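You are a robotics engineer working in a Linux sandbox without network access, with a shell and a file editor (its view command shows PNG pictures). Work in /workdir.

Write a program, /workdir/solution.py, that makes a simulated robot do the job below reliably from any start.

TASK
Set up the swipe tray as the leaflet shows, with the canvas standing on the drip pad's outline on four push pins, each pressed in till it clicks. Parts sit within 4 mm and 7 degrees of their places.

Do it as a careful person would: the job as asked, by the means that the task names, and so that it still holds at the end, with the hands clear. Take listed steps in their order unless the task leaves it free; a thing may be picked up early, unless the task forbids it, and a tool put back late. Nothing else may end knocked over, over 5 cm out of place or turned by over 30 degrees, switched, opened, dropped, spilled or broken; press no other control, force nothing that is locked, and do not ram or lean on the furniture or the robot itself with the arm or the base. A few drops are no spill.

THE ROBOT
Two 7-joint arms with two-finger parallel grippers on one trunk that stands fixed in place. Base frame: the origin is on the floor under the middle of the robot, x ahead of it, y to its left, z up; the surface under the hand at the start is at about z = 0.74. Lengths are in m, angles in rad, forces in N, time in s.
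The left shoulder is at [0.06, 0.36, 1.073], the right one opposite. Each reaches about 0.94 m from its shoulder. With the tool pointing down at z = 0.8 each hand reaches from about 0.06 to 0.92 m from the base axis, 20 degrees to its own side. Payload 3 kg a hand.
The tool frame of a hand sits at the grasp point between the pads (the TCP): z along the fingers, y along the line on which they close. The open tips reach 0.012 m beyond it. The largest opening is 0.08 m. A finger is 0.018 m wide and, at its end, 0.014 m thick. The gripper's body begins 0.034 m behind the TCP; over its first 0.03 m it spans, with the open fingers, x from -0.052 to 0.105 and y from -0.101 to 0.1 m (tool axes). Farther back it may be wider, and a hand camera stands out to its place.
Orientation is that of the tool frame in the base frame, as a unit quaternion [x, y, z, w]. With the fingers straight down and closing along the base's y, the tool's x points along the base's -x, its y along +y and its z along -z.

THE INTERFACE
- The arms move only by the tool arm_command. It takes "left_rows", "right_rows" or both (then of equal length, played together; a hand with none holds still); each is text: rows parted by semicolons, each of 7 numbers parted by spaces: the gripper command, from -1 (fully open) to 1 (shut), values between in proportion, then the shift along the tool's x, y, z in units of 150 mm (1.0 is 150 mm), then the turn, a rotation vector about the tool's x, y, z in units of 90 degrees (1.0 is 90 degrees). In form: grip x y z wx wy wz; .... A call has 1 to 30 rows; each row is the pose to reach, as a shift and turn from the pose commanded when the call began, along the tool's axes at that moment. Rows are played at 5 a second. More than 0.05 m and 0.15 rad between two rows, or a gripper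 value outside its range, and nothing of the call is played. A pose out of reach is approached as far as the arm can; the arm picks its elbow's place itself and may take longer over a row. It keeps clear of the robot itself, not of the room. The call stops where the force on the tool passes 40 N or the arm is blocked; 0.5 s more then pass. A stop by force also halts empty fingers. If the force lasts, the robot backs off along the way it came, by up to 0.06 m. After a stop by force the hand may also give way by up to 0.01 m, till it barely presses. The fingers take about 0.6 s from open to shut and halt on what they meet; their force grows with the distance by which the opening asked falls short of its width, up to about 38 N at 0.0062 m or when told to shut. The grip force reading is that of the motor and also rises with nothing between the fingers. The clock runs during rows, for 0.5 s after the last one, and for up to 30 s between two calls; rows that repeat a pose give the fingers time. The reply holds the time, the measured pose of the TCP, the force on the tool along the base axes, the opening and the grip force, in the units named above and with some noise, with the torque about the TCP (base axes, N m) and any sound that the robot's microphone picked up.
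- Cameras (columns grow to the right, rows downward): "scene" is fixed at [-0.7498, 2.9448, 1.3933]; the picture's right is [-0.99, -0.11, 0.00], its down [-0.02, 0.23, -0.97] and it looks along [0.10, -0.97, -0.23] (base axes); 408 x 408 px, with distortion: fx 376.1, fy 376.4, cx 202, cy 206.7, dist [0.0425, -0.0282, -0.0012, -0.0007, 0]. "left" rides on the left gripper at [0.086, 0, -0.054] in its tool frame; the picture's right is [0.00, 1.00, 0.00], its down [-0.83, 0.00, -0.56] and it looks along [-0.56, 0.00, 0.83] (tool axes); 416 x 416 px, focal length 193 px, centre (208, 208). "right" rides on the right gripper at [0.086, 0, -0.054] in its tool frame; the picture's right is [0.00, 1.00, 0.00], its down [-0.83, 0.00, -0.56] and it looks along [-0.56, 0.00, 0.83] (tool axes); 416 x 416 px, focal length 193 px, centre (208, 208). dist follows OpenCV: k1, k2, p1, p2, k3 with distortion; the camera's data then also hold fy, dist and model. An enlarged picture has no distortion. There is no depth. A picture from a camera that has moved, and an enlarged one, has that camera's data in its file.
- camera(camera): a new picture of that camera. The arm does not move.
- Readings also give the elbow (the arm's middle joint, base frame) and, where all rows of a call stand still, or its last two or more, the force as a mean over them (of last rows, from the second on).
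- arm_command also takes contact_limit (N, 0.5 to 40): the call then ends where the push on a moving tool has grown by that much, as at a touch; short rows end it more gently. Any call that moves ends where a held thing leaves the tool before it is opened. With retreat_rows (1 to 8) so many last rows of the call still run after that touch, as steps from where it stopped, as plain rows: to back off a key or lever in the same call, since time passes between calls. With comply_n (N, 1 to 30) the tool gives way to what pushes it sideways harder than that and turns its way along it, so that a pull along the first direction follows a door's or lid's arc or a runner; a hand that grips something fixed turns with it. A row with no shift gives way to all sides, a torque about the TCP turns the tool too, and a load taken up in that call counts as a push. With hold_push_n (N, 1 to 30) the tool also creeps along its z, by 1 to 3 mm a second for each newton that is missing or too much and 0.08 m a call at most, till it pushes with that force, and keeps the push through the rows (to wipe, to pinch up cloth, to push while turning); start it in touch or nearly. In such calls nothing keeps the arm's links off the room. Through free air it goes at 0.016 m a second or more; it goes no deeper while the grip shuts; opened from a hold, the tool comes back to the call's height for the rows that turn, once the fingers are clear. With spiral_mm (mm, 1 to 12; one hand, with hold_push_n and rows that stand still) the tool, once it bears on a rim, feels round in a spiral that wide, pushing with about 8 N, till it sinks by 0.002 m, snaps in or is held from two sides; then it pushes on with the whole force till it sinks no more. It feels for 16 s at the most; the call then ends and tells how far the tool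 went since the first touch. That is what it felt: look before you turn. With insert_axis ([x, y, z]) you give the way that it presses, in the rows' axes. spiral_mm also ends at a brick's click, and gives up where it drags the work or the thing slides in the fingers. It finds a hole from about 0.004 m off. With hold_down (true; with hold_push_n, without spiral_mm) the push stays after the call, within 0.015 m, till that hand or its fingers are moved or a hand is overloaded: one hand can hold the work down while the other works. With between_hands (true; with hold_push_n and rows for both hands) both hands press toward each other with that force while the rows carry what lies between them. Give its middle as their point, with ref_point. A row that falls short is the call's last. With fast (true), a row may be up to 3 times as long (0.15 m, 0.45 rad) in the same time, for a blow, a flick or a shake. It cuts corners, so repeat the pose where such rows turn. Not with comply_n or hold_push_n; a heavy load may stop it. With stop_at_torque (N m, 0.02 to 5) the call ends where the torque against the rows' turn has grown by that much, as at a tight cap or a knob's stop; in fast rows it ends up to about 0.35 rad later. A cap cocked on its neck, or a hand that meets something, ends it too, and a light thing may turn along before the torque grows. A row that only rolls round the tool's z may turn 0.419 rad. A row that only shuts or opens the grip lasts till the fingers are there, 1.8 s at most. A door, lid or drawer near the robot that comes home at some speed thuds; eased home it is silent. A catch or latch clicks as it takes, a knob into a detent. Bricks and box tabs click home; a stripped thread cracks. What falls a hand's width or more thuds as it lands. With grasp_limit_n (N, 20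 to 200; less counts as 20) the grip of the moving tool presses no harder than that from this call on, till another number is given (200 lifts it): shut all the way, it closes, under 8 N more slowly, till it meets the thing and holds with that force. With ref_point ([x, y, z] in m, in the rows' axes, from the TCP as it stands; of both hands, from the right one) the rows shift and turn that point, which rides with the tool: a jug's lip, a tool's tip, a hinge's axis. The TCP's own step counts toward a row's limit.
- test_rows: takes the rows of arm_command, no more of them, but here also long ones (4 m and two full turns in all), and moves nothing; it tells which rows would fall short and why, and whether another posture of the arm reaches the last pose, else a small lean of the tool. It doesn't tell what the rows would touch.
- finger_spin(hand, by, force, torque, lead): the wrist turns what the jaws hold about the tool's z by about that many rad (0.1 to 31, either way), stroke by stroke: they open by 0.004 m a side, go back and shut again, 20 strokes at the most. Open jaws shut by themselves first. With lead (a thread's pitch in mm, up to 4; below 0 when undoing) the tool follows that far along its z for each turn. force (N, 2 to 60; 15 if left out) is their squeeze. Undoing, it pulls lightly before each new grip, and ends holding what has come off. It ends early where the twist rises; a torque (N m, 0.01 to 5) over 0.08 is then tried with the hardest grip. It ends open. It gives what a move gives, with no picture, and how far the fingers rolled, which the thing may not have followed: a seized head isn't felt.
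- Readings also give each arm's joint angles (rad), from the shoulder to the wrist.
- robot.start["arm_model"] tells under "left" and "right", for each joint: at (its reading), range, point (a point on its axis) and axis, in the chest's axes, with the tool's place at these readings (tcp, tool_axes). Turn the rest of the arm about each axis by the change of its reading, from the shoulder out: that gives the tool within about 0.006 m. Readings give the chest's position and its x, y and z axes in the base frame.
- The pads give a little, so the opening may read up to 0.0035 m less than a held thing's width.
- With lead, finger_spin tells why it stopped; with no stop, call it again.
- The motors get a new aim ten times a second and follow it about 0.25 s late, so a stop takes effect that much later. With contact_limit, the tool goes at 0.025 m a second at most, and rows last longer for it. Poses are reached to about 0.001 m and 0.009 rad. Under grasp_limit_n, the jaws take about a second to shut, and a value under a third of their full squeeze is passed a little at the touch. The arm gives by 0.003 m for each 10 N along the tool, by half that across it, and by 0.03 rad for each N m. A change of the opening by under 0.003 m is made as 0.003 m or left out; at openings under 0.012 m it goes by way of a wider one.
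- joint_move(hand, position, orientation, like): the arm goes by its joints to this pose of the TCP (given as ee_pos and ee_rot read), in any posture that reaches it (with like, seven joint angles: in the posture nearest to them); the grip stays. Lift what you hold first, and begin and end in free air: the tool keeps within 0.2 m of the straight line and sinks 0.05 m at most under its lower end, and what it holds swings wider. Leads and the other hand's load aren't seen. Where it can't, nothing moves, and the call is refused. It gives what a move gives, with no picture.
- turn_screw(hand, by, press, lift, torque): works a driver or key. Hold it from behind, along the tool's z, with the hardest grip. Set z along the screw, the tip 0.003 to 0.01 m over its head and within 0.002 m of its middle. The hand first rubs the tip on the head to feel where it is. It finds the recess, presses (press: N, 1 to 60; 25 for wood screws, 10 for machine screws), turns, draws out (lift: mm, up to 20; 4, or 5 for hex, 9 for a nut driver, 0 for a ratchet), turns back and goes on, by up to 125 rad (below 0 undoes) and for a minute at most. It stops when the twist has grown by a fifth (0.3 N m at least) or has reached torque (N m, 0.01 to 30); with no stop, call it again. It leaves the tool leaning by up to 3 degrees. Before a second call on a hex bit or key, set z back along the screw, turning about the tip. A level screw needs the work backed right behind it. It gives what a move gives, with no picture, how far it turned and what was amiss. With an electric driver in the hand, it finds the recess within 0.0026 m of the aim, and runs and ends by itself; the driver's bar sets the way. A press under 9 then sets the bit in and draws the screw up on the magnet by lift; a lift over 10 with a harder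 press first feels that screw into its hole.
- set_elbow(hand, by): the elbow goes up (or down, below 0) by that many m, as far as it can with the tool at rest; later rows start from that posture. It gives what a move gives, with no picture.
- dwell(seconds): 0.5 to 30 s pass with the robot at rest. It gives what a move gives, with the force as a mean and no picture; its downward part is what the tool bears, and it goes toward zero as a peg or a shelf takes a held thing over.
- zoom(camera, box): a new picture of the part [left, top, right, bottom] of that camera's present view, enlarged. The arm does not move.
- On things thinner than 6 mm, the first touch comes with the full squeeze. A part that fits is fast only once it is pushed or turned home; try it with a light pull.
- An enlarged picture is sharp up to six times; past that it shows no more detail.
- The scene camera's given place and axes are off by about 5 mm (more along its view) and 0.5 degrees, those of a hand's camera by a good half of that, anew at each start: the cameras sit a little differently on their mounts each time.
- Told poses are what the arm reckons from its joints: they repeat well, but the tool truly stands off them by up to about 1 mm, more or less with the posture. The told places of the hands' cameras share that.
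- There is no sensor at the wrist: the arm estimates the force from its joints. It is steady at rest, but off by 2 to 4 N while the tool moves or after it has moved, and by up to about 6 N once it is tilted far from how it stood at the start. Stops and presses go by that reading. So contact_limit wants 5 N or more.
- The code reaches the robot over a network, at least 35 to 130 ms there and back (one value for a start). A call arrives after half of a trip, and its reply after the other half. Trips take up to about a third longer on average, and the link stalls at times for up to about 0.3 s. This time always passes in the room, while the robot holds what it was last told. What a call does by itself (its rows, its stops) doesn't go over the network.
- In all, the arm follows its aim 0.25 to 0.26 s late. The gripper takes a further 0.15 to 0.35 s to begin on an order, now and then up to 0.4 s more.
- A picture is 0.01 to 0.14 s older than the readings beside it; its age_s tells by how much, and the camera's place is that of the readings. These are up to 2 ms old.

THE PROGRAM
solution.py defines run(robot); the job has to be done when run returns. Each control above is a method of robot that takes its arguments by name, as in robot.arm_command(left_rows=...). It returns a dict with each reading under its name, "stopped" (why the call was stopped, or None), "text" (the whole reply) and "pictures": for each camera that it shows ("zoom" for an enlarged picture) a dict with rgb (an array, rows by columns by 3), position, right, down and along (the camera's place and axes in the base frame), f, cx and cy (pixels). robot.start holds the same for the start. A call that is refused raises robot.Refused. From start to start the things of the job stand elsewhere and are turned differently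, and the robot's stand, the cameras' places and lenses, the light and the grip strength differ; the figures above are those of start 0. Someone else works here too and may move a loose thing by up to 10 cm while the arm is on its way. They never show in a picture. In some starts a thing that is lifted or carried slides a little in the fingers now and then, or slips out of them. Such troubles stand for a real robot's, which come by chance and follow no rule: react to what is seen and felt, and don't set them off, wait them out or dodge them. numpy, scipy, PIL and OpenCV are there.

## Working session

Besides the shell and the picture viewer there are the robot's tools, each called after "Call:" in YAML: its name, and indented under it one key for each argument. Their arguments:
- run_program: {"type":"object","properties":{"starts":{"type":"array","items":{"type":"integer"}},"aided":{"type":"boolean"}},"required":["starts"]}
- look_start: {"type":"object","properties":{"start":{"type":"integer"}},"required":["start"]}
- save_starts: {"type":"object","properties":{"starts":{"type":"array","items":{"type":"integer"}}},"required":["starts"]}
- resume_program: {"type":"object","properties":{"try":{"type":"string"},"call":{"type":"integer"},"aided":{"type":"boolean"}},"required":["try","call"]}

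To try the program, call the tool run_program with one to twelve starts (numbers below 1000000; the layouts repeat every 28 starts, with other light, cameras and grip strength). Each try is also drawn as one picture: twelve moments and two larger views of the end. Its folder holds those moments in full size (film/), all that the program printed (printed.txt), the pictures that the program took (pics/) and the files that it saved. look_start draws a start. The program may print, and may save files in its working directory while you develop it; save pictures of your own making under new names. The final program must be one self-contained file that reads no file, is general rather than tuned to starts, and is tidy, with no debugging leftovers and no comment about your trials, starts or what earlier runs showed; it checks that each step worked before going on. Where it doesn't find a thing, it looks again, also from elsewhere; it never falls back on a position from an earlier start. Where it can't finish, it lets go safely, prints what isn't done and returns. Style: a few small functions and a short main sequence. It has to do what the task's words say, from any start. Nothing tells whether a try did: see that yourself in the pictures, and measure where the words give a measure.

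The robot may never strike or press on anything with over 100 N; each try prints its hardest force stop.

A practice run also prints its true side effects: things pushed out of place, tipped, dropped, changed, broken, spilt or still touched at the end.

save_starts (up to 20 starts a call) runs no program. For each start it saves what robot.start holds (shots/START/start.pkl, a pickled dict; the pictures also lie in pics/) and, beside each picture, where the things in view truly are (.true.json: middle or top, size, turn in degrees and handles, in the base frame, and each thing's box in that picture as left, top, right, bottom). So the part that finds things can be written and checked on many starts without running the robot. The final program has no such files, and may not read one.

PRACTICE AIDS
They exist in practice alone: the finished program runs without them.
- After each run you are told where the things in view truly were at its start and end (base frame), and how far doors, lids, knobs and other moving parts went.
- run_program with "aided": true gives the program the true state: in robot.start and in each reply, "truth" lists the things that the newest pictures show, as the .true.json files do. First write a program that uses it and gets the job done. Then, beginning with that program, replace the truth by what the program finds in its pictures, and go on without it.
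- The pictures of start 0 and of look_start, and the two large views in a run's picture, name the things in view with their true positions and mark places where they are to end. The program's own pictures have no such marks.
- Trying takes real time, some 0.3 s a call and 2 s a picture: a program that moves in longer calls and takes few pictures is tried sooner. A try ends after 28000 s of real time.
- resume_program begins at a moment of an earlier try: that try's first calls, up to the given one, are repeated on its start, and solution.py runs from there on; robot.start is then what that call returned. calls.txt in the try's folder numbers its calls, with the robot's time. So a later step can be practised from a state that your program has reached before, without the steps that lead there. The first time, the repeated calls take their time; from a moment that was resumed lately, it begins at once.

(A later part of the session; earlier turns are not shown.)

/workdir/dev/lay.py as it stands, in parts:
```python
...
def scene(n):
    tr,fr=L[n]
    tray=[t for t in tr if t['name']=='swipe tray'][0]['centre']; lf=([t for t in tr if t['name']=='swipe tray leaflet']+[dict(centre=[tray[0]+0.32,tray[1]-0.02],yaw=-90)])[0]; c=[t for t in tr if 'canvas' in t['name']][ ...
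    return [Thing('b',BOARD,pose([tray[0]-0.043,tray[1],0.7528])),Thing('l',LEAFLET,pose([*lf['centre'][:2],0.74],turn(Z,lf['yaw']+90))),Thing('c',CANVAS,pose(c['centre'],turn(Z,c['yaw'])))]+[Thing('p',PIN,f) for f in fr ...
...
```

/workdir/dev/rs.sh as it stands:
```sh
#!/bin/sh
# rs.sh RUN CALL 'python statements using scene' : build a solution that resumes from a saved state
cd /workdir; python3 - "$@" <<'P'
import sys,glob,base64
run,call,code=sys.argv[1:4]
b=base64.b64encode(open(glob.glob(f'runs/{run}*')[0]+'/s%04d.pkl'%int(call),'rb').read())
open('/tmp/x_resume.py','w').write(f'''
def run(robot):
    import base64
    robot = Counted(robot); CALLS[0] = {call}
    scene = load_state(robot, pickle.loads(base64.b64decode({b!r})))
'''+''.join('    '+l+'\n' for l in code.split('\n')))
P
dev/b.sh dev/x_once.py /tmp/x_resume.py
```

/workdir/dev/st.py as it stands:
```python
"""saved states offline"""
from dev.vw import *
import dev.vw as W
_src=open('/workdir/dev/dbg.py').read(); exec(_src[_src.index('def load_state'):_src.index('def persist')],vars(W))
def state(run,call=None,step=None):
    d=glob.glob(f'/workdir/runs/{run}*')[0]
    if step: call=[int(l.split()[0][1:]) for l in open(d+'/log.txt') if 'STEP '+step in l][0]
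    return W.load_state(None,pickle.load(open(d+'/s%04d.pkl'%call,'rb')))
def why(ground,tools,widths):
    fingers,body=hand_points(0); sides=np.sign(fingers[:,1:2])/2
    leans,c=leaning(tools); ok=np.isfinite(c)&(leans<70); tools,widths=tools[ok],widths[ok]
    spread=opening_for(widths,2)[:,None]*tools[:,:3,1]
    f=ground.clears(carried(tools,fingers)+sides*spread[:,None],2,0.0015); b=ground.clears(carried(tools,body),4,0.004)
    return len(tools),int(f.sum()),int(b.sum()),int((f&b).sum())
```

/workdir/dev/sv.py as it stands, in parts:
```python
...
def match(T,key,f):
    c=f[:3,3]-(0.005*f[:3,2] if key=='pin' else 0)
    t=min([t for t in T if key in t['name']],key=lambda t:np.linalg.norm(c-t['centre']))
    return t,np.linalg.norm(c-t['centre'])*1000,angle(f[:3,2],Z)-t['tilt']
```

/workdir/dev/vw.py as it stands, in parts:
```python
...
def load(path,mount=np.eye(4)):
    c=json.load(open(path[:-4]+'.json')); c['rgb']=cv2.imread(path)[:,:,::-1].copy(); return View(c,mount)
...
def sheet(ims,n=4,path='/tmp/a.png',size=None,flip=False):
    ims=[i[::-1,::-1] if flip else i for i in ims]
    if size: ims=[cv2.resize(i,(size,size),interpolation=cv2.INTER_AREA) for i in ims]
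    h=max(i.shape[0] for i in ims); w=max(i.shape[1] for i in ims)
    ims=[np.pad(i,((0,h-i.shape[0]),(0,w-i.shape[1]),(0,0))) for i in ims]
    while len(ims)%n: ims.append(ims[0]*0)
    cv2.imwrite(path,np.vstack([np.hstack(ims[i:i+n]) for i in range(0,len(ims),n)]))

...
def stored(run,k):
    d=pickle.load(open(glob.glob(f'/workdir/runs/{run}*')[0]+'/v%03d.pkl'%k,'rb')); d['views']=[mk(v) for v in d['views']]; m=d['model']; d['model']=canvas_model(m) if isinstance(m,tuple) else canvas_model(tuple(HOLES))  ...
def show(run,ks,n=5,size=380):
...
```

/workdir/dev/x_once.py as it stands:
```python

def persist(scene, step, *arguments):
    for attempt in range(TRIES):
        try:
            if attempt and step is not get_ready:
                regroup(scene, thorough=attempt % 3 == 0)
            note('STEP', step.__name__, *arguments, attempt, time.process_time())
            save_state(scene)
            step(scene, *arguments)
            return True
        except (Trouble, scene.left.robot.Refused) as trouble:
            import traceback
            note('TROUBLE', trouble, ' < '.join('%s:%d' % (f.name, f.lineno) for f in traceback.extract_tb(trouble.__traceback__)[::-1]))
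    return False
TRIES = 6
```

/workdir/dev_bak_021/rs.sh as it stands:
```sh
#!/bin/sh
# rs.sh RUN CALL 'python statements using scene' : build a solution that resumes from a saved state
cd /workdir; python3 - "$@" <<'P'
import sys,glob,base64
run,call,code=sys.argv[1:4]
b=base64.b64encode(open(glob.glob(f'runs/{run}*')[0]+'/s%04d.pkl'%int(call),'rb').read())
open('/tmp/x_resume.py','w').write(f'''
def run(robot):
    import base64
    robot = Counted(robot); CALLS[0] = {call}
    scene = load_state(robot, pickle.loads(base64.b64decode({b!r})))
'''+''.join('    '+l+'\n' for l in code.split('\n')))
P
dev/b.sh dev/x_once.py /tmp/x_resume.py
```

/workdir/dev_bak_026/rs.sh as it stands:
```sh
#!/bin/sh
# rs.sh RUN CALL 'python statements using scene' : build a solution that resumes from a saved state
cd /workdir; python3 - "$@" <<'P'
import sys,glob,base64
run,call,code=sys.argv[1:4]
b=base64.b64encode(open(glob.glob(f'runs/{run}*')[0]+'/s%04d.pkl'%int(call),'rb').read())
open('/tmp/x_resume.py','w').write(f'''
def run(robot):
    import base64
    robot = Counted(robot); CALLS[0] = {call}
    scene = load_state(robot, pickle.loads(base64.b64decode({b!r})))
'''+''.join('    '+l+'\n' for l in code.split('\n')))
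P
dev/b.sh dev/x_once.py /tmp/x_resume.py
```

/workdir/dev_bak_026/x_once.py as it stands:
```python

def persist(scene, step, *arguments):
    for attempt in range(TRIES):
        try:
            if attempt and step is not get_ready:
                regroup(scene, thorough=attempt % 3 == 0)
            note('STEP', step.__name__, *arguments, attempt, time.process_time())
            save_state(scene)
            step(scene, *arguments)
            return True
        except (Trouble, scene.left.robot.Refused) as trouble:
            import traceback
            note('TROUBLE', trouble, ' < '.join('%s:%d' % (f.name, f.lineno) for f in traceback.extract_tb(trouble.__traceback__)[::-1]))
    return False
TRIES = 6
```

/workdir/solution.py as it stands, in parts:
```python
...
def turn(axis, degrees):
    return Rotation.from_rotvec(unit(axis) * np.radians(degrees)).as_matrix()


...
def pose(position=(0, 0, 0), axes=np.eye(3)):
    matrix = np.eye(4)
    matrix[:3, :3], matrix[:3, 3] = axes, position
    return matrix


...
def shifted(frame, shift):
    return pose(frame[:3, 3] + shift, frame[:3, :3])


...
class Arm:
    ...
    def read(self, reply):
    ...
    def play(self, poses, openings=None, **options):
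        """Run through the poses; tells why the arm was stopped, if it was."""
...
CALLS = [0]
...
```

```bash
cd /workdir; sed -i "s/_src\[_src.index('def load_state'):_src.index('def persist')\]/_src[_src.index('def load_state'):]/" dev/st.py; cat dev/vw.py dev/lg.py dev/ed.py dev/layouts.py; ls runs | tr '\n' ' '; ls shots | tr '\n' ' '
```

```text
import sys,glob,json,pickle,os,time
for _f in sorted(glob.glob('/workdir/dev/p[0-9]*.py')): exec(compile(open(_f).read(),_f,'exec'))
np.set_printoptions(precision=4,suppress=True,linewidth=200)
def mk(d):
    v=View.__new__(View); v.trust=10; v.screen=None; v.__dict__.update(d); v.rgb=v.rgb.astype(np.float32); v.blurred={}; v.free=d.get('free',np.ones(v.rgb.shape[:2],np.uint8)); return v
def load(path,mount=np.eye(4)):
    c=json.load(open(path[:-4]+'.json')); c['rgb']=cv2.imread(path)[:,:,::-1].copy(); return View(c,mount)
def rect(v,O,ex,ey,xr,yr,res,grid=0.01):
    xs=np.arange(xr[0],xr[1],res); ys=np.arange(yr[0],yr[1],res)
    P=np.array(O)+xs[None,:,None]*np.array(ex)+ys[:,None,None]*np.array(ey)
    uv=v.pixels(P).astype(np.float32)
    im=cv2.remap(np.ascontiguousarray(v.rgb[:,:,::-1]).astype(np.uint8),uv[...,0],uv[...,1],cv2.INTER_CUBIC)
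    if grid:
        o=im.copy()
        for k in range(int(np.ceil(xr[0]/grid)),int(np.floor(xr[1]/grid))+1):
            x=int(round((k*grid-xr[0])/res)); cv2.line(o,(x,0),(x,len(ys)),(0,0,255) if k%5==0 else (255,255,0),1); cv2.putText(im,'%g'%round(k*grid*1000),(x+1,10),0,0.3,(255,0,255))
        for k in range(int(np.ceil(yr[0]/grid)),int(np.floor(yr[1]/grid))+1):
            y=int(round((k*grid-yr[0])/res)); cv2.line(o,(0,y),(len(xs),y),(0,0,255) if k%5==0 else (255,255,0),1); cv2.putText(im,'%g'%round(k*grid*1000),(0,y-1),0,0.3,(255,0,255))
        im=cv2.addWeighted(im,0.8,o,0.2,0)
    return im
def bgr(v): return np.ascontiguousarray(v.rgb[:,:,::-1]).astype(np.uint8)
def dots(im,uv,col=(0,0,255),k=1):
    for u,v in np.asarray(uv).reshape(-1,2):
        u,v=int(round((u+.5)*k-.5)),int(round((v+.5)*k-.5))
        if 0<=u<im.shape[1] and 0<=v<im.shape[0]: im[v,u]=col
    return im
def sheet(ims,n=4,path='/tmp/a.png',size=None,flip=False):
    ims=[i[::-1,::-1] if flip else i for i in ims]
    if size: ims=[cv2.resize(i,(size,size),interpolation=cv2.INTER_AREA) for i in ims]
    h=max(i.shape[0] for i in ims); w=max(i.shape[1] for i in ims)
    ims=[np.pad(i,((0,h-i.shape[0]),(0,w-i.shape[1]),(0,0))) for i in ims]
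    while len(ims)%n: ims.append(ims[0]*0)
    cv2.imwrite(path,np.vstack([np.hstack(ims[i:i+n]) for i in range(0,len(ims),n)]))

def draw(v,model,frame,im=None,col=(0,0,255),k=1):
    im=cv2.resize(bgr(v),None,fx=k,fy=k) if im is None else im
    for i,(p,n,c,w) in enumerate(model.edges(frame,v,True)): dots(im,v.pixels(p),col if i==0 else (255,0,255),k)
    return im
def big(v,m,f,k=2,half=None,fine=True):
    im=cv2.resize(bgr(v),None,fx=k,fy=k,interpolation=cv2.INTER_CUBIC)
    for i,(pp,n,cu,w) in enumerate(m.edges(f,v,fine)):
        for u in np.clip((v.pixels(pp)+.5)*k-.5,-9999,9999): cv2.circle(im,tuple(np.round(u).astype(int).tolist()),1,(0,0,255) if i==0 else (255,0,255),-1 if k>2 else 1)
    if half:
        c=np.clip((v.pixels(f[:3,3])*k).astype(int),half,int(416*k)-half); im=im[c[1]-half:c[1]+half,c[0]-half:c[0]+half]
    return im
def note(*a,**k): pass
def stored(run,k):
    d=pickle.load(open(glob.glob(f'/workdir/runs/{run}*')[0]+'/v%03d.pkl'%k,'rb')); d['views']=[mk(v) for v in d['views']]; m=d['model']; d['model']=canvas_model(m) if isinstance(m,tuple) else canvas_model(tuple(HOLES)) if m is None and 'canvas' in d['args'] else {**globals(),**POTS}.get(m) if m and m[0]!='_' else None; return d
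def show(run,ks,n=5,size=380):
    ims=[]
    for k in ks:
        d=stored(run,k)
        for v in d['views']:
            im=(big(v,d['model'],d['frame'],2) if d['model'] else cv2.resize(bgr(v),None,fx=2,fy=2))
            im=im[::-1,::-1].copy(); cv2.putText(im,'%d %s'%(k,d['args'][0]),(8,40),0,1.3,(0,255,255),3); ims.append(im)
    sheet(ims,n,size=size)
import sys,glob,re
# usage: lg.py RUN [regex] [from] [to]
for d in sorted(glob.glob(f'/workdir/runs/{sys.argv[1]}*')):
    pat=sys.argv[2] if len(sys.argv)>2 else 'STEP|TROUBLE|REFUSED|plan.*[0-9]$|eased'
    a,b=(int(sys.argv[3]) if len(sys.argv)>3 else 0),(int(sys.argv[4]) if len(sys.argv)>4 else 99999)
    print('==',d.split('/')[-1])
    for l in open(d+'/log.txt'):
        m=re.match(r'c(\d+)',l)
        if m and a<=int(m[1])<=b and re.search(pat,l):
            l=l.rstrip().replace('| tilt ','t').replace(' dir ',' d').replace(' yaw ',' y').replace(', ',' ')
            l=re.sub(r' t0\.[0-4] d\S+',' t0',l); l=re.sub(r'([dy]-?\d+)\.\d',r'\1',l) if 'canvas' not in l and 'b' not in l[:12] else l
            print(l[:230])
def sub(path, a, b, new):
    path='/workdir/dev/'+path; s=open(path).read(); i=s.index(a); j=s.index(b,i) if b else len(s); open(path,'w').write(s[:i]+new+s[j:])
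def rep(path, a, new):
    path='/workdir/dev/'+path; s=open(path).read(); assert a in s, a; open(path,'w').write(s.replace(a,new))
from dev.vw import *
def truth(n):
    seen={}
    for f in sorted(glob.glob(f'shots/{n}/pics/*.true.json')):
        for t in json.load(open(f))['things']: seen[(t['name'],tuple(t['centre']))]=t
    return list(seen.values())
if __name__=='__main__':
  out={}
  for n in range(28):
    tr=truth(n); v=View(pickle.load(open(f'shots/{n}/start.pkl','rb'))['pictures']['left'],np.eye(4))
    fr=[]
    for t in tr:
        if 'pin' not in t['name']: continue
        c=np.array(t['centre']); best=None
        for h in range(0,360,6) if t['tilt']%180 else [0]:
            A=turn(Z,h)@turn(Y,t['tilt']); f=pose(c+0.005*A[:,2],A)
            s=scores(PIN,f,cube(1,7,0),[v],0.0015).max()
            if best is None or s>best[0]: best=s,f
        fr.append(best[1])
    out[n]=(tr,fr); print(n,[(t['tilt']) for t in tr if 'pin' in t['name']],[t['centre'] for t in tr if 'mailer' in t['name']],end='; ')
  pickle.dump(out,open('/workdir/dev/layouts.pkl','wb'))
003_start1 004_start0 005_start0 006_start0 007_start0 008_start0 008_start5 009_start0 010_start13 011_start13 012_start2 012_start7 013_start2 014_start13 015_start29 015_start33 015_start36 015_start42 015_start45 015_start50 015_start51 015_start52 016_start0 017_start0 018_start0 019_start0 020_start0 021_start0 021_start1 021_start2 022_start0 022_start1 022_start2 022_start3 022_start4 022_start5 024_start3 025_start0 025_start1 025_start2 025_start5 025_start6 025_start7 026_start1 026_start2 026_start5 026_start6 026_start8 026_start9 027_start10 027_start11 027_start12 027_start14 027_start15 027_start16 028_start10 0 1 10 11 12 13 14 15 16 17 18 19 2 20 21 22 23 24 25 26 27 3 4 5 6 7 8 9 
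```

```bash
cd /workdir; ls runs/028*; cat runs/028*/printed.txt | head -60; cat runs/028*/log.txt | head -60; cat /tmp/x_resume.py | cut -c1-200
```

```text
calls.txt
film
film.png
log.txt
pics
printed.txt
solution.py
[685.7 384.6 781.7] [1.2 1.5 0.7] [-0.21  0.35  0.17] 0.0209 []
[685.5 384.6 781.7] [ 3.5  1.4 -5.5] [-0.2   0.3   0.16] 0.0209 []
[685.6 384.3 782.9] [  0.7   1.2 -11.9] [0.01 0.42 0.19] 0.0209 []
[685.6 384.4 786.1] [  1.4   1.6 -13. ] [0.16 0.34 0.14] 0.0209 []
[685.5 384.1 794.8] [  0.7  -0.9 -13.5] [0.01 0.32 0.  ] 0.0209 []
[686.  383.9 795.9] [  2.3  -1.7 -13.3] [0.14 0.34 0.12] 0.0209 []
[685.9 383.7 799. ] [  2.8  -1.8 -12.4] [0.27 0.44 0.06] 0.0209 []
[685.8 383.6 802.3] [  1.3  -1.8 -11.6] [0.1  0.25 0.11] 0.0209 []
[686.  383.3 805.1] [ -0.3  -2.9 -11.8] [-0.05  0.13 -0.02] 0.0209 []
[685.8 383.2 807.9] [  0.   -3.7 -12.8] [-0.02  0.22  0.09] 0.0209 []
[686.  383.1 810.8] [ -0.7  -3.7 -13. ] [ 0.01  0.07 -0.12] 0.0209 []
[685.6 383.1 814.3] [ -1.4  -3.7 -13. ] [0.14 0.1  0.08] 0.0209 []
[685.8 382.8 816.9] [ -2.2  -4.5 -12.1] [0.11 0.14 0.09] 0.0209 []
[686.3 382.8 819.5] [ -2.6  -3.8 -12. ] [0.09 0.1  0.07] 0.0209 []
[686.4 382.4 823.7] [ -2.9  -3.7 -12.5] [0.07 0.13 0.07] 0.0209 []

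def run(robot):
    import base64
    robot = Counted(robot); CALLS[0] = 397
    scene = load_state(robot, pickle.loads(base64.b64decode(b'gASVNxgAAAAAAAB9lCiMBWJvYXJklIwWbnVtcHkuX2NvcmUubXVsdGlhcnJheZSMDF9yZWNvbnN0cnVjdJSTlIwFbnVtcHmUjAduZGFycmF5lJOUSwCFlEMBYpSHlFKUKEsBSwRLBI
    for name in SEATS: persist(scene, put_in, name)
    save_state(scene)
```

```bash
cd /workdir; python3 - <<'E'
import pickle,numpy as np
L=pickle.load(open('dev/layouts.pkl','rb'))
for n,(tr,fr) in L.items():
    tray=[t for t in tr if t['name']=='swipe tray' or 'tray' in t['name']][0]
    P=np.array(tray['centre'][:2])-[0.043,0]
    pins=[(t['tilt'],*np.round((np.array(t['centre'][:2])-P)*1000).astype(int).tolist(),round(t['centre'][2]*1000)) for t in tr if 'pin' in t['name']]
    pots=[t['tilt'] for t in tr if 'pot' in t['name']]
    print(n,np.round(P*1000).astype(int),pins,pots)
E
python3 dev/lg.py 027_start10 . 185 215
```

```text
0 [477 -35] [(94, 35, 434, 752), (94, 175, 458, 752), (94, 194, 288, 761), (180, 242, 367, 756)] [0, 80, 0, 0, 0]
1 [ 717 -135] [(180, -108, 487, 756), (0, -172, 378, 768), (94, -55, 289, 752), (180, -209, 500, 756)] [0, 0, 0, 0, 80]
2 [427 -35] [(94, 274, 296, 752), (94, 141, 351, 761), (94, 246, 56, 752), (94, 206, 366, 761)] [0, 0, 0, 0, 80, 0]
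3 [729 -74] [(94, -78, 197, 752), (94, -127, 486, 752), (94, -252, 520, 752), (94, -88, 340, 752)] [0, 0, 80, 0, 0]
4 [805 -48] [(94, -289, 308, 761), (94, -121, 553, 752), (94, -110, 38, 761), (180, -85, 125, 756)] [0, 0, 0, 0, 0, 0]
5 [477 115] [(94, 208, 276, 761), (66, 168, 425, 754), (94, 282, 415, 752), (94, 215, 159, 761)] [80, 0, 0, 0, 0, 0]
6 [527  65] [(94, 60, 426, 752), (94, 64, 227, 761), (94, 215, 229, 761), (94, 93, 318, 761)] [0, 0, 0, 80, 0, 0]
7 [527  15] [(94, 134, 459, 752), (94, 198, 360, 761), (94, 209, 185, 761), (180, 260, 444, 756)] [80, 0, 0, 0, 80, 80]
8 [577 -35] [(0, 168, 375, 768), (94, 205, 278, 761), (66, 233, 412, 754), (94, 143, 271, 761)] [0, 0, 0, 0, 0, 80]
9 [716 -12] [(94, -305, 289, 761), (94, -120, 325, 761), (94, -368, 248, 761), (94, -67, 165, 752)] [0, 0, 0, 80, 80, 0]
10 [527  15] [(94, 209, 233, 761), (94, 46, 474, 752), (0, 160, 370, 768), (94, 238, 125, 752)] [0, 0, 0, 0, 0, 0]
11 [477 -35] [(180, 140, 447, 756), (94, 201, 381, 761), (94, 209, 146, 761), (94, 296, 240, 752)] [0, 0, 0, 0, 0, 0]
12 [477 -85] [(94, 245, 363, 752), (94, 239, 402, 752), (94, 140, 495, 752), (94, 193, 228, 761)] [0, 0, 80, 0, 0, 0]
13 [745 -85] [(94, -118, 448, 761), (0, -150, 378, 768), (0, -150, 331, 768), (90, -132, 279, 767)] [0, 0, 80, 0]
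14 [427 115] [(94, 159, 258, 761), (180, 164, 457, 756), (94, 143, 304, 761), (94, 200, 227, 761)] [0, 0, 80, 0, 0]
15 [577 -35] [(94, 192, 239, 761), (94, 255, 134, 752), (94, 56, 447, 752), (66, 238, 373, 754)] [0, 0, 0, 0, 0, 0]
16 [477 -35] [(180, 268, 334, 756), (94, -2, 242, 761), (94, -73, 248, 761), (94, 129, 264, 761)] [0, 0, 0, 0, 0, 0]
17 [527 -85] [(94, 212, 92, 761), (94, 193, 325, 761), (180, 250, 266, 756), (180, 28, 453, 756)] [80, 0, 0, 0, 80, 0]
18 [427  65] [(66, 87, 422, 754), (94, 219, 126, 761), (94, 211, 331, 761), (180, 238, 254, 756)] [0, 0, 80, 0, 0]
19 [477 -35] [(94, 213, 204, 761), (97, 182, 389, 762), (94, 133, 391, 761), (94, 239, 326, 752)] [0, 0, 80, 0, 0, 0]
20 [786  13] [(94, -111, 230, 761), (94, -169, 361, 761), (94, -41, 293, 752), (94, -166, 216, 761)] [0, 0, 0, 0]
21 [477  65] [(94, 236, 159, 752), (94, 199, 432, 752), (94, 158, 209, 761), (94, 259, 277, 752)] [80, 0, 80, 0, 0, 0]
22 [577  65] [(94, 146, 270, 761), (94, 146, 338, 761), (94, 286, 207, 752), (180, 239, 259, 756)] [0, 0, 80, 0, 0, 0]
23 [377  65] [(39, 255, 179, 753), (66, 45, 425, 754), (94, 139, 359, 761), (94, 199, 268, 761)] [0, 0, 0, 0, 80]
24 [527 -85] [(180, 253, 340, 756), (94, 158, 259, 761), (94, 99, 326, 761), (94, 203, 426, 752)] [0, 0, 0, 0, 80, 0]
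25 [477 -35] [(94, 212, 337, 761), (94, 212, 166, 761), (94, 195, 267, 761), (96, 164, 210, 762)] [80, 0, 80, 0, 0, 0]
26 [477 -35] [(94, 257, 380, 752), (94, 206, 231, 761), (180, 239, 337, 756), (94, 28, 479, 752)] [0, 0, 80, 0, 80, 0]
27 [820 -48] [(97, -195, 253, 762), (94, -37, 244, 752), (94, -143, 270, 761), (0, -175, 197, 768)] [0, 0, 0, 0, 0, 80]
== 027_start10
c189 survey (-50 -450) [527.2 14.8 753.1 t0 y-0] #35
c189 found yellow pot 0 [429.6 -377.5 771.8 t0 y0] 0.9271 [559.2 -244.3 771.8 t0 y0] 0.4249
c189 found card 0 [716.7 -250.5 787.3 t0 y-0] 0.9569 [752.2 -267.6 743.5 t88.0 d-110 y-110] 0.3294
c189 found stylus 0 [714.5 -346.5 814.3 t0 y-0] 0.6389
c189 STEP pin_canvas 1 3 89.22
c194 inspect canvas [526.9 15.1 761.0 t0.7 d-5.1 y89.7] 0.6006 [0.9 0.5 -0.6] [] ERR [-0.1 -0.9 0.0] [-1.1 -1.3 0.6] tilt 0/0.7/0.0 #36
c198 inspect pin [686.8 384.5 773.1 t0 y-15] 0.6881 [1.3 1.5 -0.5] [0.3] ERR [-0.2 -0.5 -0.9] [-1.5 -1.9 9.6] tilt 0/0.4/180.0 #37
c198 plan pin 0 left 1.309
c202 confirm [686.5 384.9 773.1 t0 y0] 0.7758 [-0.3 0.4 -0.0] #38
c204 gripped left pin [685.8 384.5 781.6 t179.6 d41 y150] [-0.9 0.5 8.5 t179.9 d167 y150] 0.02208 0.0209 4
c205 carry 31 [789.4 809.1 788.8 809.1]
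c207 board [433.0 -22.1 753.1 t0 y2.3] 0.2304 0.01888 [-94.2 -36.9 0.0] #39
c208     arm_command ['heard: thud']
c209     joint_move ['heard: thud']
c210 board [675.4 59.7 753.1 t0 y5.8] 0.04928 0.008207 [148.2 44.9 -0.0] #40
c211     joint_move ['heard: thud thud thud' 'stopped (left hand): the held thing left the tool; the commanded pose ']
c211 SLIP pin [583.9 53.7 1188.7 t3.7 d-11 y6] [583.5 53.5 1197.2 t176.3 d168 y156]
c211 TROUBLE the pin has slipped out read:599 < swing:636 < travel:719 < go:691 < glance:1134 < spot_board:1149 < follow_board:1158 < deliver:1529 < lay_off:1587 < advance:1607 < install:1617 < pin_canvas:1693 < persist:1986
c214     dwell ['heard: thud thud']
c214 TROUBLE the left arm finds no free way travel:716 < go:691 < glance:1134 < spot_board:1149 < follow_board:1158 < regroup:1852 < persist:1983
```

```bash
cd /workdir; python3 - <<'E'
from dev.st import *
show('027_start10',[37,38,35],n=3,size=500)
E
python3 dev/lg.py 026_start1 'pin' 0 120 | head -30; python3 dev/lg.py 026_start8 'pin' 0 100 | head -20
```

```text
== 026_start1
c34 found pin 0 [544.0 245.1 774.3 t0 y0] 0.9124 [606.0 353.4 757.8 t41.0 d-140 y-140] 0.8515 [505.2 364.2 757.8 t41.0 d-120 y-120] 0.8287 [660.0 155.4 752.8 t94.0 d-160 y20] 0.6887
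c41 STEP pin_canvas 1 0 29.49
c71 inspect pin [544.5 244.5 774.2 t0 y0] 0.5928 [0.5 -0.6 -0.2] [np.float64(0.59)] ERR [-0.5 1.5 1.2] [-1.0 2.1 1.3] tilt 0/0.3/0.0 #14
c71 plan pin 0 left 1.302
c77 gripped left pin [544.3 244.6 783.8 t179.7 d-90 y180] [-0.2 0.0 9.6 t179.9 d-70 y-180] 0.02208 0.0213 4
c80 TROUBLE the pin has slipped out read:598 < swing:635 < travel:718 < deliver:1454 < lay_off:1515 < advance:1535 < install:1545 < pin_canvas:1620 < persist:1913
c98 found pin 1 [524.9 179.4 761.8 t94.0 d-120 y60] 0.6218
c98 STEP pin_canvas 1 1 40.67
c106 inspect pin [507.6 365.9 751.7 t179.5 d-111 y-178] 0.7096 [2.5 1.7 -6.2] [] ERR [-0.4 0.9 0.7] [-1.2 2.0 -2.0] tilt 180/179.5/41.0 #20
c106 plan pin 0 left inf
c106 plan pin 0 right inf
c106 plan pin 1 left inf
c106 plan pin 1 right inf
c106 plan pin 3 left 6.027
c106 plan pin 3 right 6.453
c112 gripped left pin [507.4 371.2 767.1 t129.3 d-90 y-89] [-8.6 -0.4 13.9 t50.2 d-179 y90] 0.02468 0.0236 4
c120 in hand pin [-8.3 -0.3 14.3 t50.5 d-179 y90] 0.5178 0.5178 [0.3 0.1 0.4] 0.3378 0.0236 ERR [-0.3 0.1 0.3] [-0.3 0.2 0.8] tilt 94/93.7/94.0 #23
== 026_start8
c32 found pin 0 [745.3 340.7 774.3 t0 y0] 1.01 [807.2 373.6 757.8 t41.0 d-140 y-140] 0.8631 [782.0 247.6 761.8 t94.0 d120 y-60] 0.6234 [720.8 233.2 761.8 t94.0 d60 y-120] 0.6053
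c39 STEP pin_canvas 1 0 27.92
c70 inspect pin [745.4 340.7 774.2 t0 y0] 0.6226 [0.0 -0.0 -0.1] [np.float64(0.62)] ERR [0.4 0.6 1.2] [0.3 0.7 1.3] tilt 0/0.2/0.0 #14
c70 plan pin 0 left 1.233
c76 gripped left pin [745.2 340.9 783.1 t179.8 d-135 y180] [-0.2 -0.2 8.9 t179.7 d-15 y-180] 0.02208 0.0211 4
c82 in hand pin [0.0 0.1 9.2 t179.5 d-19 y-180] 0.6285 0.6285 [0.2 0.3 0.3] 0.1559 0.0211 ERR [0.3 -0.4 0.6] [0.4 -0.8 0.9] tilt 0/0.4/0.2 #17
c93 STEP pin_canvas 2 0 38.49
```

View /tmp/a.png

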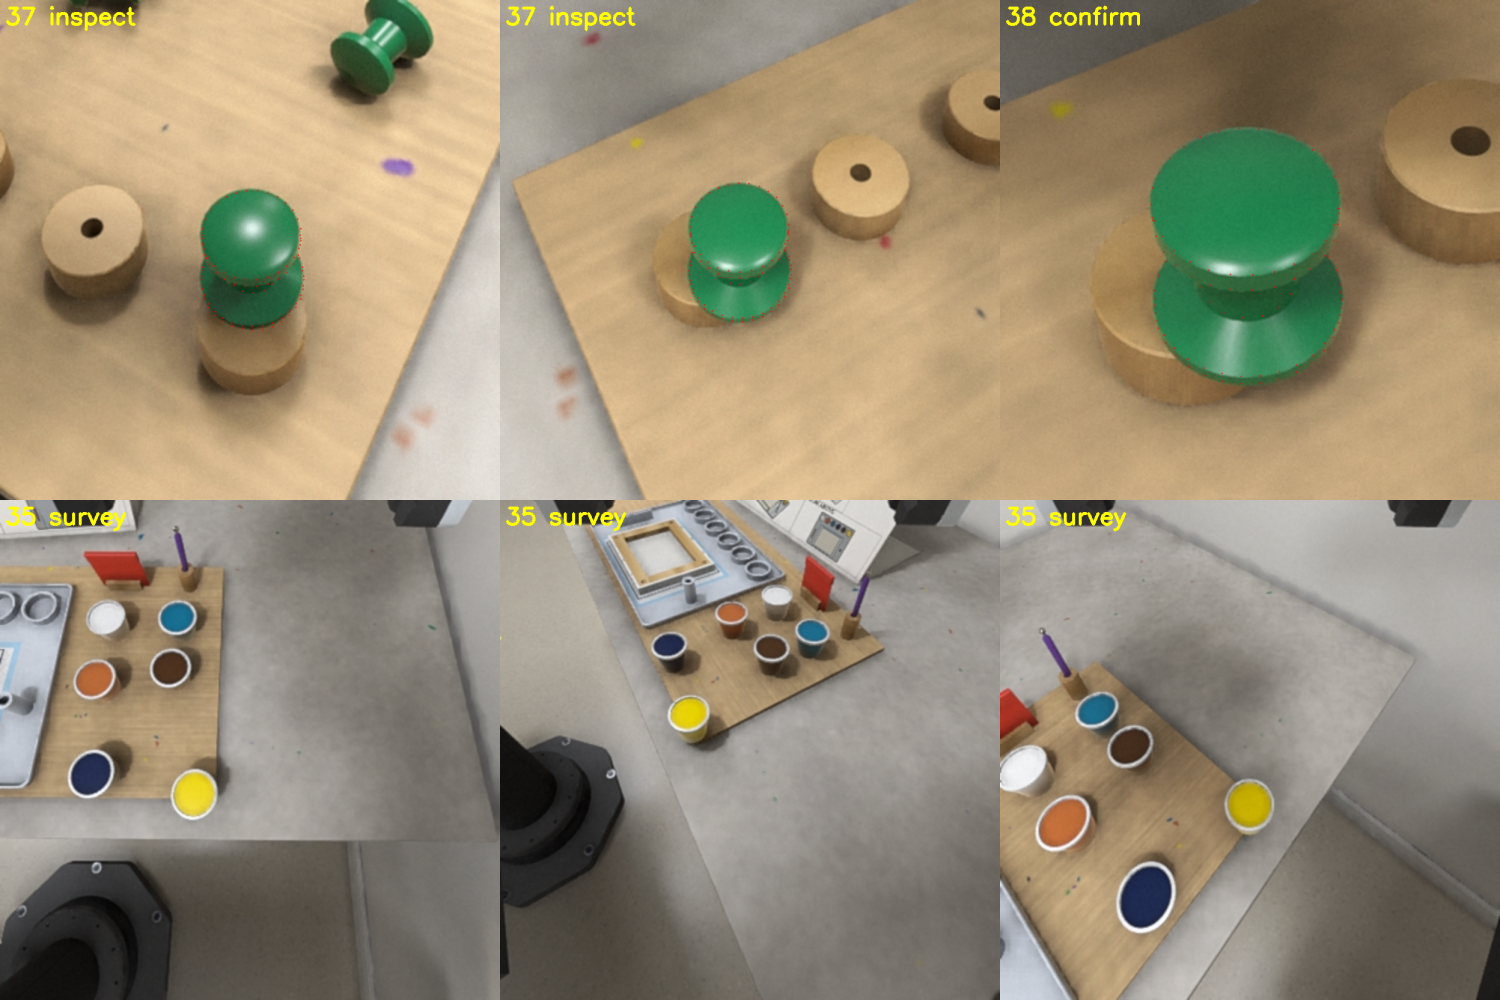

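```bash
cd /workdir; python3 - <<'E'
import pickle,numpy as np
L=pickle.load(open('dev/layouts.pkl','rb'))
for n in (1,3,4,9,13,20,27):
    tr,fr=L[n]
    print(n,[(t['name'],t['centre']) for t in tr if 'tray' in t['name'] or 'board' in t['name']],[(t['tilt'],t['centre']) for t in tr if 'pin' in t['name']])
E
sed -n 74,82p runs/026_start8/calls.txt | cut -c1-250; python3 dev/lg.py 026_start1 . 76 100; python3 dev/lg.py 027_start10 'TROUB|gripped|board|SLIP|INJ' 0 190
```

```text
1 [('swipe tray leaflet', [0.76, -0.135, 0.873]), ('swipe board', [0.435, -0.085, 0.767]), ('swipe tray', [0.42, -0.085, 0.773])] [(180, [0.609, 0.352, 0.756]), (0, [0.545, 0.243, 0.768]), (94, [0.662, 0.154, 0.752]), (180, [0.508, 0.365, 0.756])]
3 [('swipe tray leaflet', [0.772, -0.074, 0.873]), ('swipe board', [0.435, -0.035, 0.767]), ('swipe tray', [0.42, -0.035, 0.773])] [(94, [0.651, 0.123, 0.752]), (94, [0.602, 0.412, 0.752]), (94, [0.477, 0.446, 0.752]), (94, [0.641, 0.266, 0.752])]
4 [('swipe tray leaflet', [0.848, -0.048, 0.873]), ('swipe tray', [0.52, 0.015, 0.773]), ('swipe board', [0.535, 0.015, 0.767])] [(94, [0.516, 0.26, 0.761]), (94, [0.684, 0.505, 0.752]), (94, [0.695, -0.01, 0.761]), (180, [0.72, 0.077, 0.756])]
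9 [('swipe tray leaflet', [0.759, -0.012, 0.873]), ('swipe tray', [0.42, 0.015, 0.773]), ('swipe board', [0.435, 0.015, 0.767])] [(94, [0.411, 0.277, 0.761]), (94, [0.596, 0.313, 0.761]), (94, [0.348, 0.236, 0.761]), (94, [0.649, 0.153, 0.752])]
13 [('swipe tray leaflet', [0.788, -0.085, 0.873]), ('swipe tray', [0.47, -0.035, 0.773]), ('swipe board', [0.485, -0.035, 0.767])] [(94, [0.627, 0.363, 0.761]), (0, [0.595, 0.293, 0.768]), (0, [0.595, 0.246, 0.768]), (90, [0.613, 0.194, 0.767])]
20 [('swipe tray leaflet', [0.829, 0.013, 0.873]), ('swipe tray', [0.52, 0.015, 0.773]), ('swipe board', [0.535, 0.015, 0.767])] [(94, [0.675, 0.243, 0.761]), (94, [0.617, 0.374, 0.761]), (94, [0.745, 0.306, 0.752]), (94, [0.62, 0.229, 0.761])]
27 [('swipe tray leaflet', [0.863, -0.048, 0.873]), ('swipe tray', [0.52, -0.085, 0.773]), ('swipe board', [0.535, -0.085, 0.767])] [(97, [0.625, 0.205, 0.762]), (94, [0.783, 0.196, 0.752]), (94, [0.677, 0.222, 0.761]), (0, [0.645, 0.149, 0.768])]
74 156.6 s zoom
75 159.4 s arm_command
76 160.6 s arm_command
77 161.5 s arm_command
78 162.8 s arm_command
79 164.4 s joint_move
80 165.4 s arm_command
81 165.5 s zoom
82 165.9 s zoom
== 026_start1
c77 gripped left pin [544.3 244.6 783.8 t179.7 d-90 y180] [-0.2 0.0 9.6 t179.9 d-70 y-180] 0.02208 0.0213 4
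c80     joint_move ['stopped (left hand): the held thing left the tool; the commanded pose ']
c80 TROUBLE the pin has slipped out read:598 < swing:635 < travel:718 < deliver:1454 < lay_off:1515 < advance:1535 < install:1545 < pin_canvas:1620 < persist:1913
c86 board [378.4 -83.7 753.8 t0 y0.6] 0.674 0.674 [0.4 0.2 -0.0] #16
c92 survey (75 150) [377.9 -83.9 753.8 t0 y0] #17
c98 survey (75 0) [377.9 -83.9 753.8 t0 y0] #18
c98 found pin 1 [524.9 179.4 761.8 t94.0 d-120 y60] 0.6218
c98 STEP pin_canvas 1 1 40.67
== 027_start10
c4 board [525.7 17.3 753.0 t0 y0.2] 0.5734 0.03783 [45.7 17.3 -0.0] #0
c50 gripped left canvas [500.9 382.5 765.6 t179.9 d89.7 y179.4] [-39.9 -62.5 8.0 t179.9 d11.4 y-0.4] 0.03 0.0247 8
c53 board [527.4 15.8 753.1 t0 y-0.1] 0.7405 0.7404 [0.2 1.0 0.0] #11
c74 gripped left pin [758.3 134.2 760.9 t175.9 d75 y-165] [-4.5 -1.3 9.7 t90.1 d-59 y-114] 0.03061 0.0283 2
c77 board [527.3 15.8 753.1 t0 y-0.1] 0.6856 0.6856 [0.1 1.0 0.0] #16
c79 INJECTED DROP pin [638.7 297.3 772.0 t93.5 d-61 y28]
c80 TROUBLE injected drop play:2008 < carry:759 < deliver:1526 < lay_off:1587 < advance:1607 < install:1617 < pin_canvas:1693 < persist:1986
c86 board [527.5 14.5 753.1 t0 y-0.1] 0.6457 0.6456 [0.3 -0.3 -0.0] #18
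c106 gripped left pin [720.8 249.6 766.1 t165.0 d-7 y172] [-8.4 -0.1 8.6 t100.0 d0 y0] 0.02208 0.0209 2
c108 INJECTED DROP pin [529.0 315.0 776.6 t41.3 d120 y120]
c109 TROUBLE injected drop play:2008 < carry:759 < deliver:1526 < lay_off:1587 < advance:1607 < install:1617 < pin_canvas:1693 < persist:1986
c115 board [527.4 14.9 753.1 t0 y-0.2] 0.6614 0.6613 [0.2 0.1 -0.0] #23
c149 gripped left pin [588.4 482.0 756.3 t156.7 d154 y154] [8.5 -0.3 9.9 t109.6 d-179 y-179] 0.02208 0.0209 2
c151 INJECTED DROP pin [582.4 371.0 776.7 t40.9 d-30 y-29]
c152 TROUBLE injected drop play:2008 < carry:759 < deliver:1526 < lay_off:1587 < advance:1607 < install:1617 < pin_canvas:1693 < persist:1986
c158 board [527.5 14.9 753.1 t0 y-0.2] 0.6608 0.6607 [0.3 0.1 -0.0] #30
```

```bash
cd /workdir; ls runs/027_start10/s0*; cat > /tmp/code.txt <<'E'
CALLS[0] = 204
arm = scene.left; arm.opening = 0
arm.read(robot.dwell(seconds=0.5))
def tell(): print(np.round(arm.tool[:3, 3] * 1000, 1), arm.force, arm.width)
tell()
base = arm.tool.copy()
for k in range(1, 7):
    arm.play([shifted(base, 0.004 * k * Z)] * 3); tell()
    spins = [shifted(base, 0.004 * k * Z) @ pose(axes=turn(Z, a)) for a in (8, 16, 24, 32, 40, 32, 24, 16, 8, 0, -8, -16, -24, -32, -40, -32, -24, -16, -8, 0, 0, 0)]
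    arm.play(spins); tell()
E
dev/rs.sh 027_start10 189 "$(cat /tmp/code.txt)"; tail -12 solution.py | cut -c1-150
```

```text
runs/027_start10/s0000.pkl
runs/027_start10/s0039.pkl
runs/027_start10/s0092.pkl
runs/027_start10/s0134.pkl
runs/027_start10/s0189.pkl
    robot = Counted(robot); CALLS[0] = 189
    scene = load_state(robot, pickle.loads(base64.b64decode(b'gASVZhsAAAAAAAB9lCiMBWJvYXJklIwWbnVtcHkuX2NvcmUubXVsdGlhcnJheZSMDF9yZWNvbnN0cnVjdJSTlIwF
    CALLS[0] = 204
    arm = scene.left; arm.opening = 0
    arm.read(robot.dwell(seconds=0.5))
    def tell(): print(np.round(arm.tool[:3, 3] * 1000, 1), arm.force, arm.width)
    tell()
    base = arm.tool.copy()
    for k in range(1, 7):
        arm.play([shifted(base, 0.004 * k * Z)] * 3); tell()
        spins = [shifted(base, 0.004 * k * Z) @ pose(axes=turn(Z, a)) for a in (8, 16, 24, 32, 40, 32, 24, 16, 8, 0, -8, -16, -24, -32, -40, -32, -24,
        arm.play(spins); tell()
```

Call:
resume_program:
  try: "027_start10"
  call: 204
  aided: true

```text
start 10: the program ran to its end; ended at 461 s after 13 calls; force stops 0; side effects: sw pin2 is still touched; picture: runs/029_start10/film.png
truly, at the start (base frame, m): small blank canvas middle [0.54, 0.32, 0.757], turned 0.0 degrees; white paint pot middle [0.64, -0.245, 0.771], turned -90.0 degrees; copper paint pot middle [0.555, -0.245, 0.771], turned -90.0 degrees; teal paint pot middle [0.64, -0.34, 0.771], turned -90.0 degrees; navy paint pot middle [0.446, -0.26, 0.771], turned -64.0 degrees; umber paint pot middle [0.57, -0.337, 0.771], turned 83.0 degrees; yellow paint pot middle [0.426, -0.376, 0.771], turned -123.0 degrees; swipe card middle [0.717, -0.25, 0.787], turned 0.0 degrees; dotting stylus middle [0.715, -0.346, 0.814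], turned -90.0 degrees; giant push pin middle [0.736, 0.248, 0.761], turned -111.0 degrees; giant push pin middle [0.573, 0.489, 0.752], turned -129.0 degrees; giant push pin middle [0.687, 0.385, 0.768], turned -123.0 degrees; giant push pin middle [0.765, 0.14, 0.752], turned -19.0 degrees; swipe tray middle [0.57, 0.015, 0.773], turned -90.0 degrees; swipe board middle [0.585, 0.015, 0.767], turned -90.0 degrees; swipe tray leaflet middle [0.902, -0.031, 0.873], turned -85.0 degrees
truly, at the end (base frame, m): small blank canvas middle [0.531, 0.018, 0.761], turned -90.0 degrees; white paint pot middle [0.645, -0.24, 0.771], turned -90.0 degrees; copper paint pot middle [0.56, -0.241, 0.771], turned -89.0 degrees; teal paint pot middle [0.646, -0.333, 0.771], turned -89.0 degrees; navy paint pot middle [0.45, -0.257, 0.771], turned -63.0 degrees; umber paint pot middle [0.575, -0.332, 0.771], turned 84.0 degrees; swipe card middle [0.721, -0.244, 0.787], turned 0.0 degrees; dotting stylus middle [0.718, -0.343, 0.814], turned -89.0 degrees; giant push pin middle [0.555, 0.319, 0.761], turned 25.0 degrees; giant push pin middle [0.622, 0.332, 0.761], turned 91.0 degrees; giant push pin middle [0.687, 0.387, 0.785], turned -102.0 degrees; giant push pin middle [0.636, 0.284, 0.761], turned -152.0 degrees; mini painting middle [0.73, 0.35, 0.571], turned -180.0 degrees; mini painting middle [0.73, 0.26, 0.571], turned -90.0 degrees; swipe board middle [0.588, 0.018, 0.767], turned -90.0 degrees; swipe tray middle [0.574, 0.018, 0.773], turned -90.0 degrees
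[685.7 384.6 781.7] [1.2 1.3 0.7] 0.0209
[685.2 384.7 781.8] [ 1.4  0.8 -9.3] 0.0209
[687.5 384.4 785.6] [  0.4   2.1 -11.1] 0.0211
[685.3 385.  789.6] [ -0.3   1.2 -11.6] 0.0211
[685.3 384.5 793.3] [-4.   1.   2.5] 0.0209
[685.2 384.4 793.8] [-3.5 -0.9  3. ] 0.0209
[685.7 383.9 794.6] [-4.3 -1.2  2.6] 0.0204
[685.5 383.8 794.6] [-0.9 -3.6 -4.1] 0.0204
[686.5 385.5 800.1] [-0.2  0.5  1.2] 0.0204
[685.7 385.4 802. ] [0.8 0.9 1.5] 0.0204
[685.4 384.5 801.7] [ 1.   0.4 -0.1] 0.0204
[685.6 384.4 805.7] [ 1.9 -0.6  1.6] 0.0204
[685.9 384.1 805.8] [ 0.9  0.5 -0.1] 0.0204
```

```bash
cd /workdir; python3 - <<'E'
import glob,re,numpy as np
for d in sorted(glob.glob('runs/02[4-7]*')):
    rows=[]
    for l in open(d+'/log.txt'):
        m=re.match(r'c(\d+) board \[(\S+) (\S+) \S+ \| tilt \S+ dir \S+ yaw (\S+)\] (\S+) (\S+) \[(\S+), (\S+),',l)
        if m: rows.append([float(x) for x in m.groups()])
    r=np.array(rows[1:]); 
    if len(r)==0: continue
    ok=(np.hypot(r[:,6],r[:,7])<8)
    e=np.hypot(r[ok,6],r[ok,7])
    print(d[5:],len(r),ok.sum(),'err med %.1f max %.1f'%(np.median(e),e.max()),'agree min %.2f med %.2f'%(r[ok,4].min(),np.median(r[ok,4])),'yaw range %.1f %.1f'%(r[ok,3].min(),r[ok,3].max()), 'moved', r[~ok][:,[0,4,6,7]].round(1).tolist()[:3])
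E
```

```text
024_start3 23 23 err med 0.4 max 1.0 agree min 0.63 med 0.70 yaw range 0.0 0.1 moved []
025_start0 27 27 err med 2.0 max 2.5 agree min 0.64 med 0.72 yaw range -0.2 0.1 moved []
025_start1 4 4 err med 1.1 max 1.2 agree min 0.63 med 0.65 yaw range -0.1 0.6 moved []
025_start2 6 6 err med 0.8 max 1.0 agree min 0.71 med 0.72 yaw range 0.0 0.2 moved []
025_start5 1 1 err med 0.6 max 0.6 agree min 0.72 med 0.72 yaw range -0.0 -0.0 moved []
025_start6 15 15 err med 0.8 max 1.5 agree min 0.65 med 0.68 yaw range 0.0 0.1 moved []
025_start7 33 33 err med 0.8 max 1.1 agree min 0.62 med 0.68 yaw range -0.2 0.2 moved []
026_start1 37 37 err med 0.7 max 3.0 agree min 0.57 med 0.67 yaw range -0.2 0.7 moved []
026_start2 23 23 err med 0.8 max 1.9 agree min 0.69 med 0.74 yaw range -0.1 0.3 moved []
026_start5 29 29 err med 1.0 max 2.5 agree min 0.54 med 0.66 yaw range -0.1 0.3 moved []
026_start6 41 41 err med 0.6 max 1.8 agree min 0.65 med 0.71 yaw range 0.1 0.7 moved []
026_start8 20 20 err med 0.4 max 2.2 agree min 0.60 med 0.70 yaw range 0.0 0.1 moved []
026_start9 19 19 err med 0.7 max 1.1 agree min 0.68 med 0.71 yaw range -0.4 0.4 moved []
027_start10 7 5 err med 0.4 max 1.0 agree min 0.65 med 0.66 yaw range -0.2 -0.1 moved [[207.0, 0.2, -94.2, -36.9], [210.0, 0.0, 148.2, 44.9]]
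027_start11 39 39 err med 1.3 max 2.2 agree min 0.63 med 0.72 yaw range -0.1 0.6 moved []
027_start12 33 33 err med 0.4 max 1.3 agree min 0.67 med 0.70 yaw range 0.1 0.3 moved []
027_start14 28 28 err med 2.7 max 3.6 agree min 0.61 med 0.65 yaw range -0.0 0.4 moved []
027_start15 18 18 err med 1.1 max 1.3 agree min 0.68 med 0.73 yaw range -0.1 0.2 moved []
027_start16 23 23 err med 1.0 max 1.4 agree min 0.64 med 0.73 yaw range -0.1 -0.0 moved []
```

```bash
cd /workdir; for d in runs/02[1-7]*; do echo "$d grips $(grep -c ' gripped ' $d/log.txt) slips $(grep -c 'has slipped out' $d/log.txt) inj $(grep -c INJECTED $d/log.txt) $(grep 'has slipped out' $d/log.txt | awk '{printf "%s:%s ",$1,$4}') | moved: $(grep -E 'TROUBLE (something has been moved|the .* is not where)' $d/log.txt | wc -l)"; done
```

```text
runs/021_start0 grips 10 slips 0 inj 0  | moved: 2
runs/021_start1 grips 0 slips 0 inj 0  | moved: 0
runs/021_start2 grips 0 slips 0 inj 0  | moved: 0
runs/022_start0 grips 20 slips 0 inj 0  | moved: 4
runs/022_start1 grips 19 slips 1 inj 0 c84:pin  | moved: 4
runs/022_start2 grips 4 slips 1 inj 0 c58:canvas  | moved: 0
runs/022_start3 grips 10 slips 0 inj 0  | moved: 1
runs/022_start4 grips 22 slips 0 inj 0  | moved: 0
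runs/022_start5 grips 9 slips 1 inj 0 c287:pin  | moved: 1
runs/024_start3 grips 19 slips 0 inj 0  | moved: 3
runs/025_start0 grips 20 slips 0 inj 0  | moved: 4
runs/025_start1 grips 4 slips 1 inj 0 c133:pin  | moved: 0
runs/025_start2 grips 6 slips 1 inj 0 c170:pin  | moved: 0
runs/025_start5 grips 1 slips 1 inj 0 c51:canvas  | moved: 0
runs/025_start6 grips 9 slips 1 inj 0 c300:pin  | moved: 0
runs/025_start7 grips 26 slips 0 inj 0  | moved: 2
runs/026_start1 grips 31 slips 4 inj 0 c80:pin c145:pin c282:pin c766:umber  | moved: 0
runs/026_start2 grips 22 slips 1 inj 0 c233:pin  | moved: 0
runs/026_start5 grips 21 slips 1 inj 0 c232:pin  | moved: 1
runs/026_start6 grips 30 slips 5 inj 0 c105:pin c400:pin c430:pin c686:copper c881:card  | moved: 6
runs/026_start8 grips 15 slips 1 inj 0 c442:navy  | moved: 1
runs/026_start9 grips 13 slips 1 inj 0 c277:pin  | moved: 3
runs/027_start10 grips 5 slips 1 inj 3 c211:pin  | moved: 0
runs/027_start11 grips 36 slips 0 inj 9  | moved: 3
runs/027_start12 grips 26 slips 1 inj 8 c752:white  | moved: 4
runs/027_start14 grips 28 slips 0 inj 8  | moved: 0
runs/027_start15 grips 13 slips 0 inj 3  | moved: 5
runs/027_start16 grips 22 slips 0 inj 6  | moved: 1
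```

```bash
cd /workdir; python3 dev/lg.py 027_start14 'inspect|TROUB|INJ' 780 2000 | tail -12 | cut -c1-170;  python3 dev/lg.py 027_start16 'inspect|TROUB|INJ' 600 2000 | tail -12| cut -c1-170; python3 dev/lg.py 027_start11 'inspect|TROUB|INJ' 1000 2000 | tail -8| cut -c1-170; python3 - <<'E'
from dev.st import *
ims=[]
for run,k in (('027_start14',128),('027_start16',107),('027_start11',185)):
    d=stored(run,k)
    for v in d['views']: ims.append(big(v,d['model'],d['frame'],1.2)[::-1,::-1])
sheet(ims,3,size=450)
E
```

```text
== 027_start14
== 027_start16
c612 inspect white pot [634.8 -252.9 770.1 t79.3 d-98 y-162] 0.5675 [0.5 1.3 -0.1] [] ERR [-0.2 0.1 -0.9] [-0.6 -1.2 -0.8] tilt 80/79.3/80.0 #118
c612 TROUBLE the white pot cannot be gripped where it lies advance:1605 < install:1617 < put_in:1830 < persist:1986
c642 inspect white pot [634.8 -253.1 770.3 t79.4 d-99 y-87] 0.4704 [0.5 -0.1 0.1] [] ERR [-0.2 -0.1 -0.7] [-0.7 0.0 -0.8] tilt 80/79.4/80.0 #123
c642 TROUBLE the white pot cannot be gripped where it lies advance:1605 < install:1617 < put_in:1830 < persist:1986
c664 inspect white pot [634.9 -252.9 770.4 t79.3 d-98 y-156] 0.5529 [0.7 0.1 0.3] [] ERR [-0.1 0.1 -0.6] [-0.7 0.0 -0.8] tilt 80/79.3/80.0 #127
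c664 TROUBLE the white pot cannot be gripped where it lies advance:1605 < install:1617 < put_in:1830 < persist:1986
== 027_start11
```

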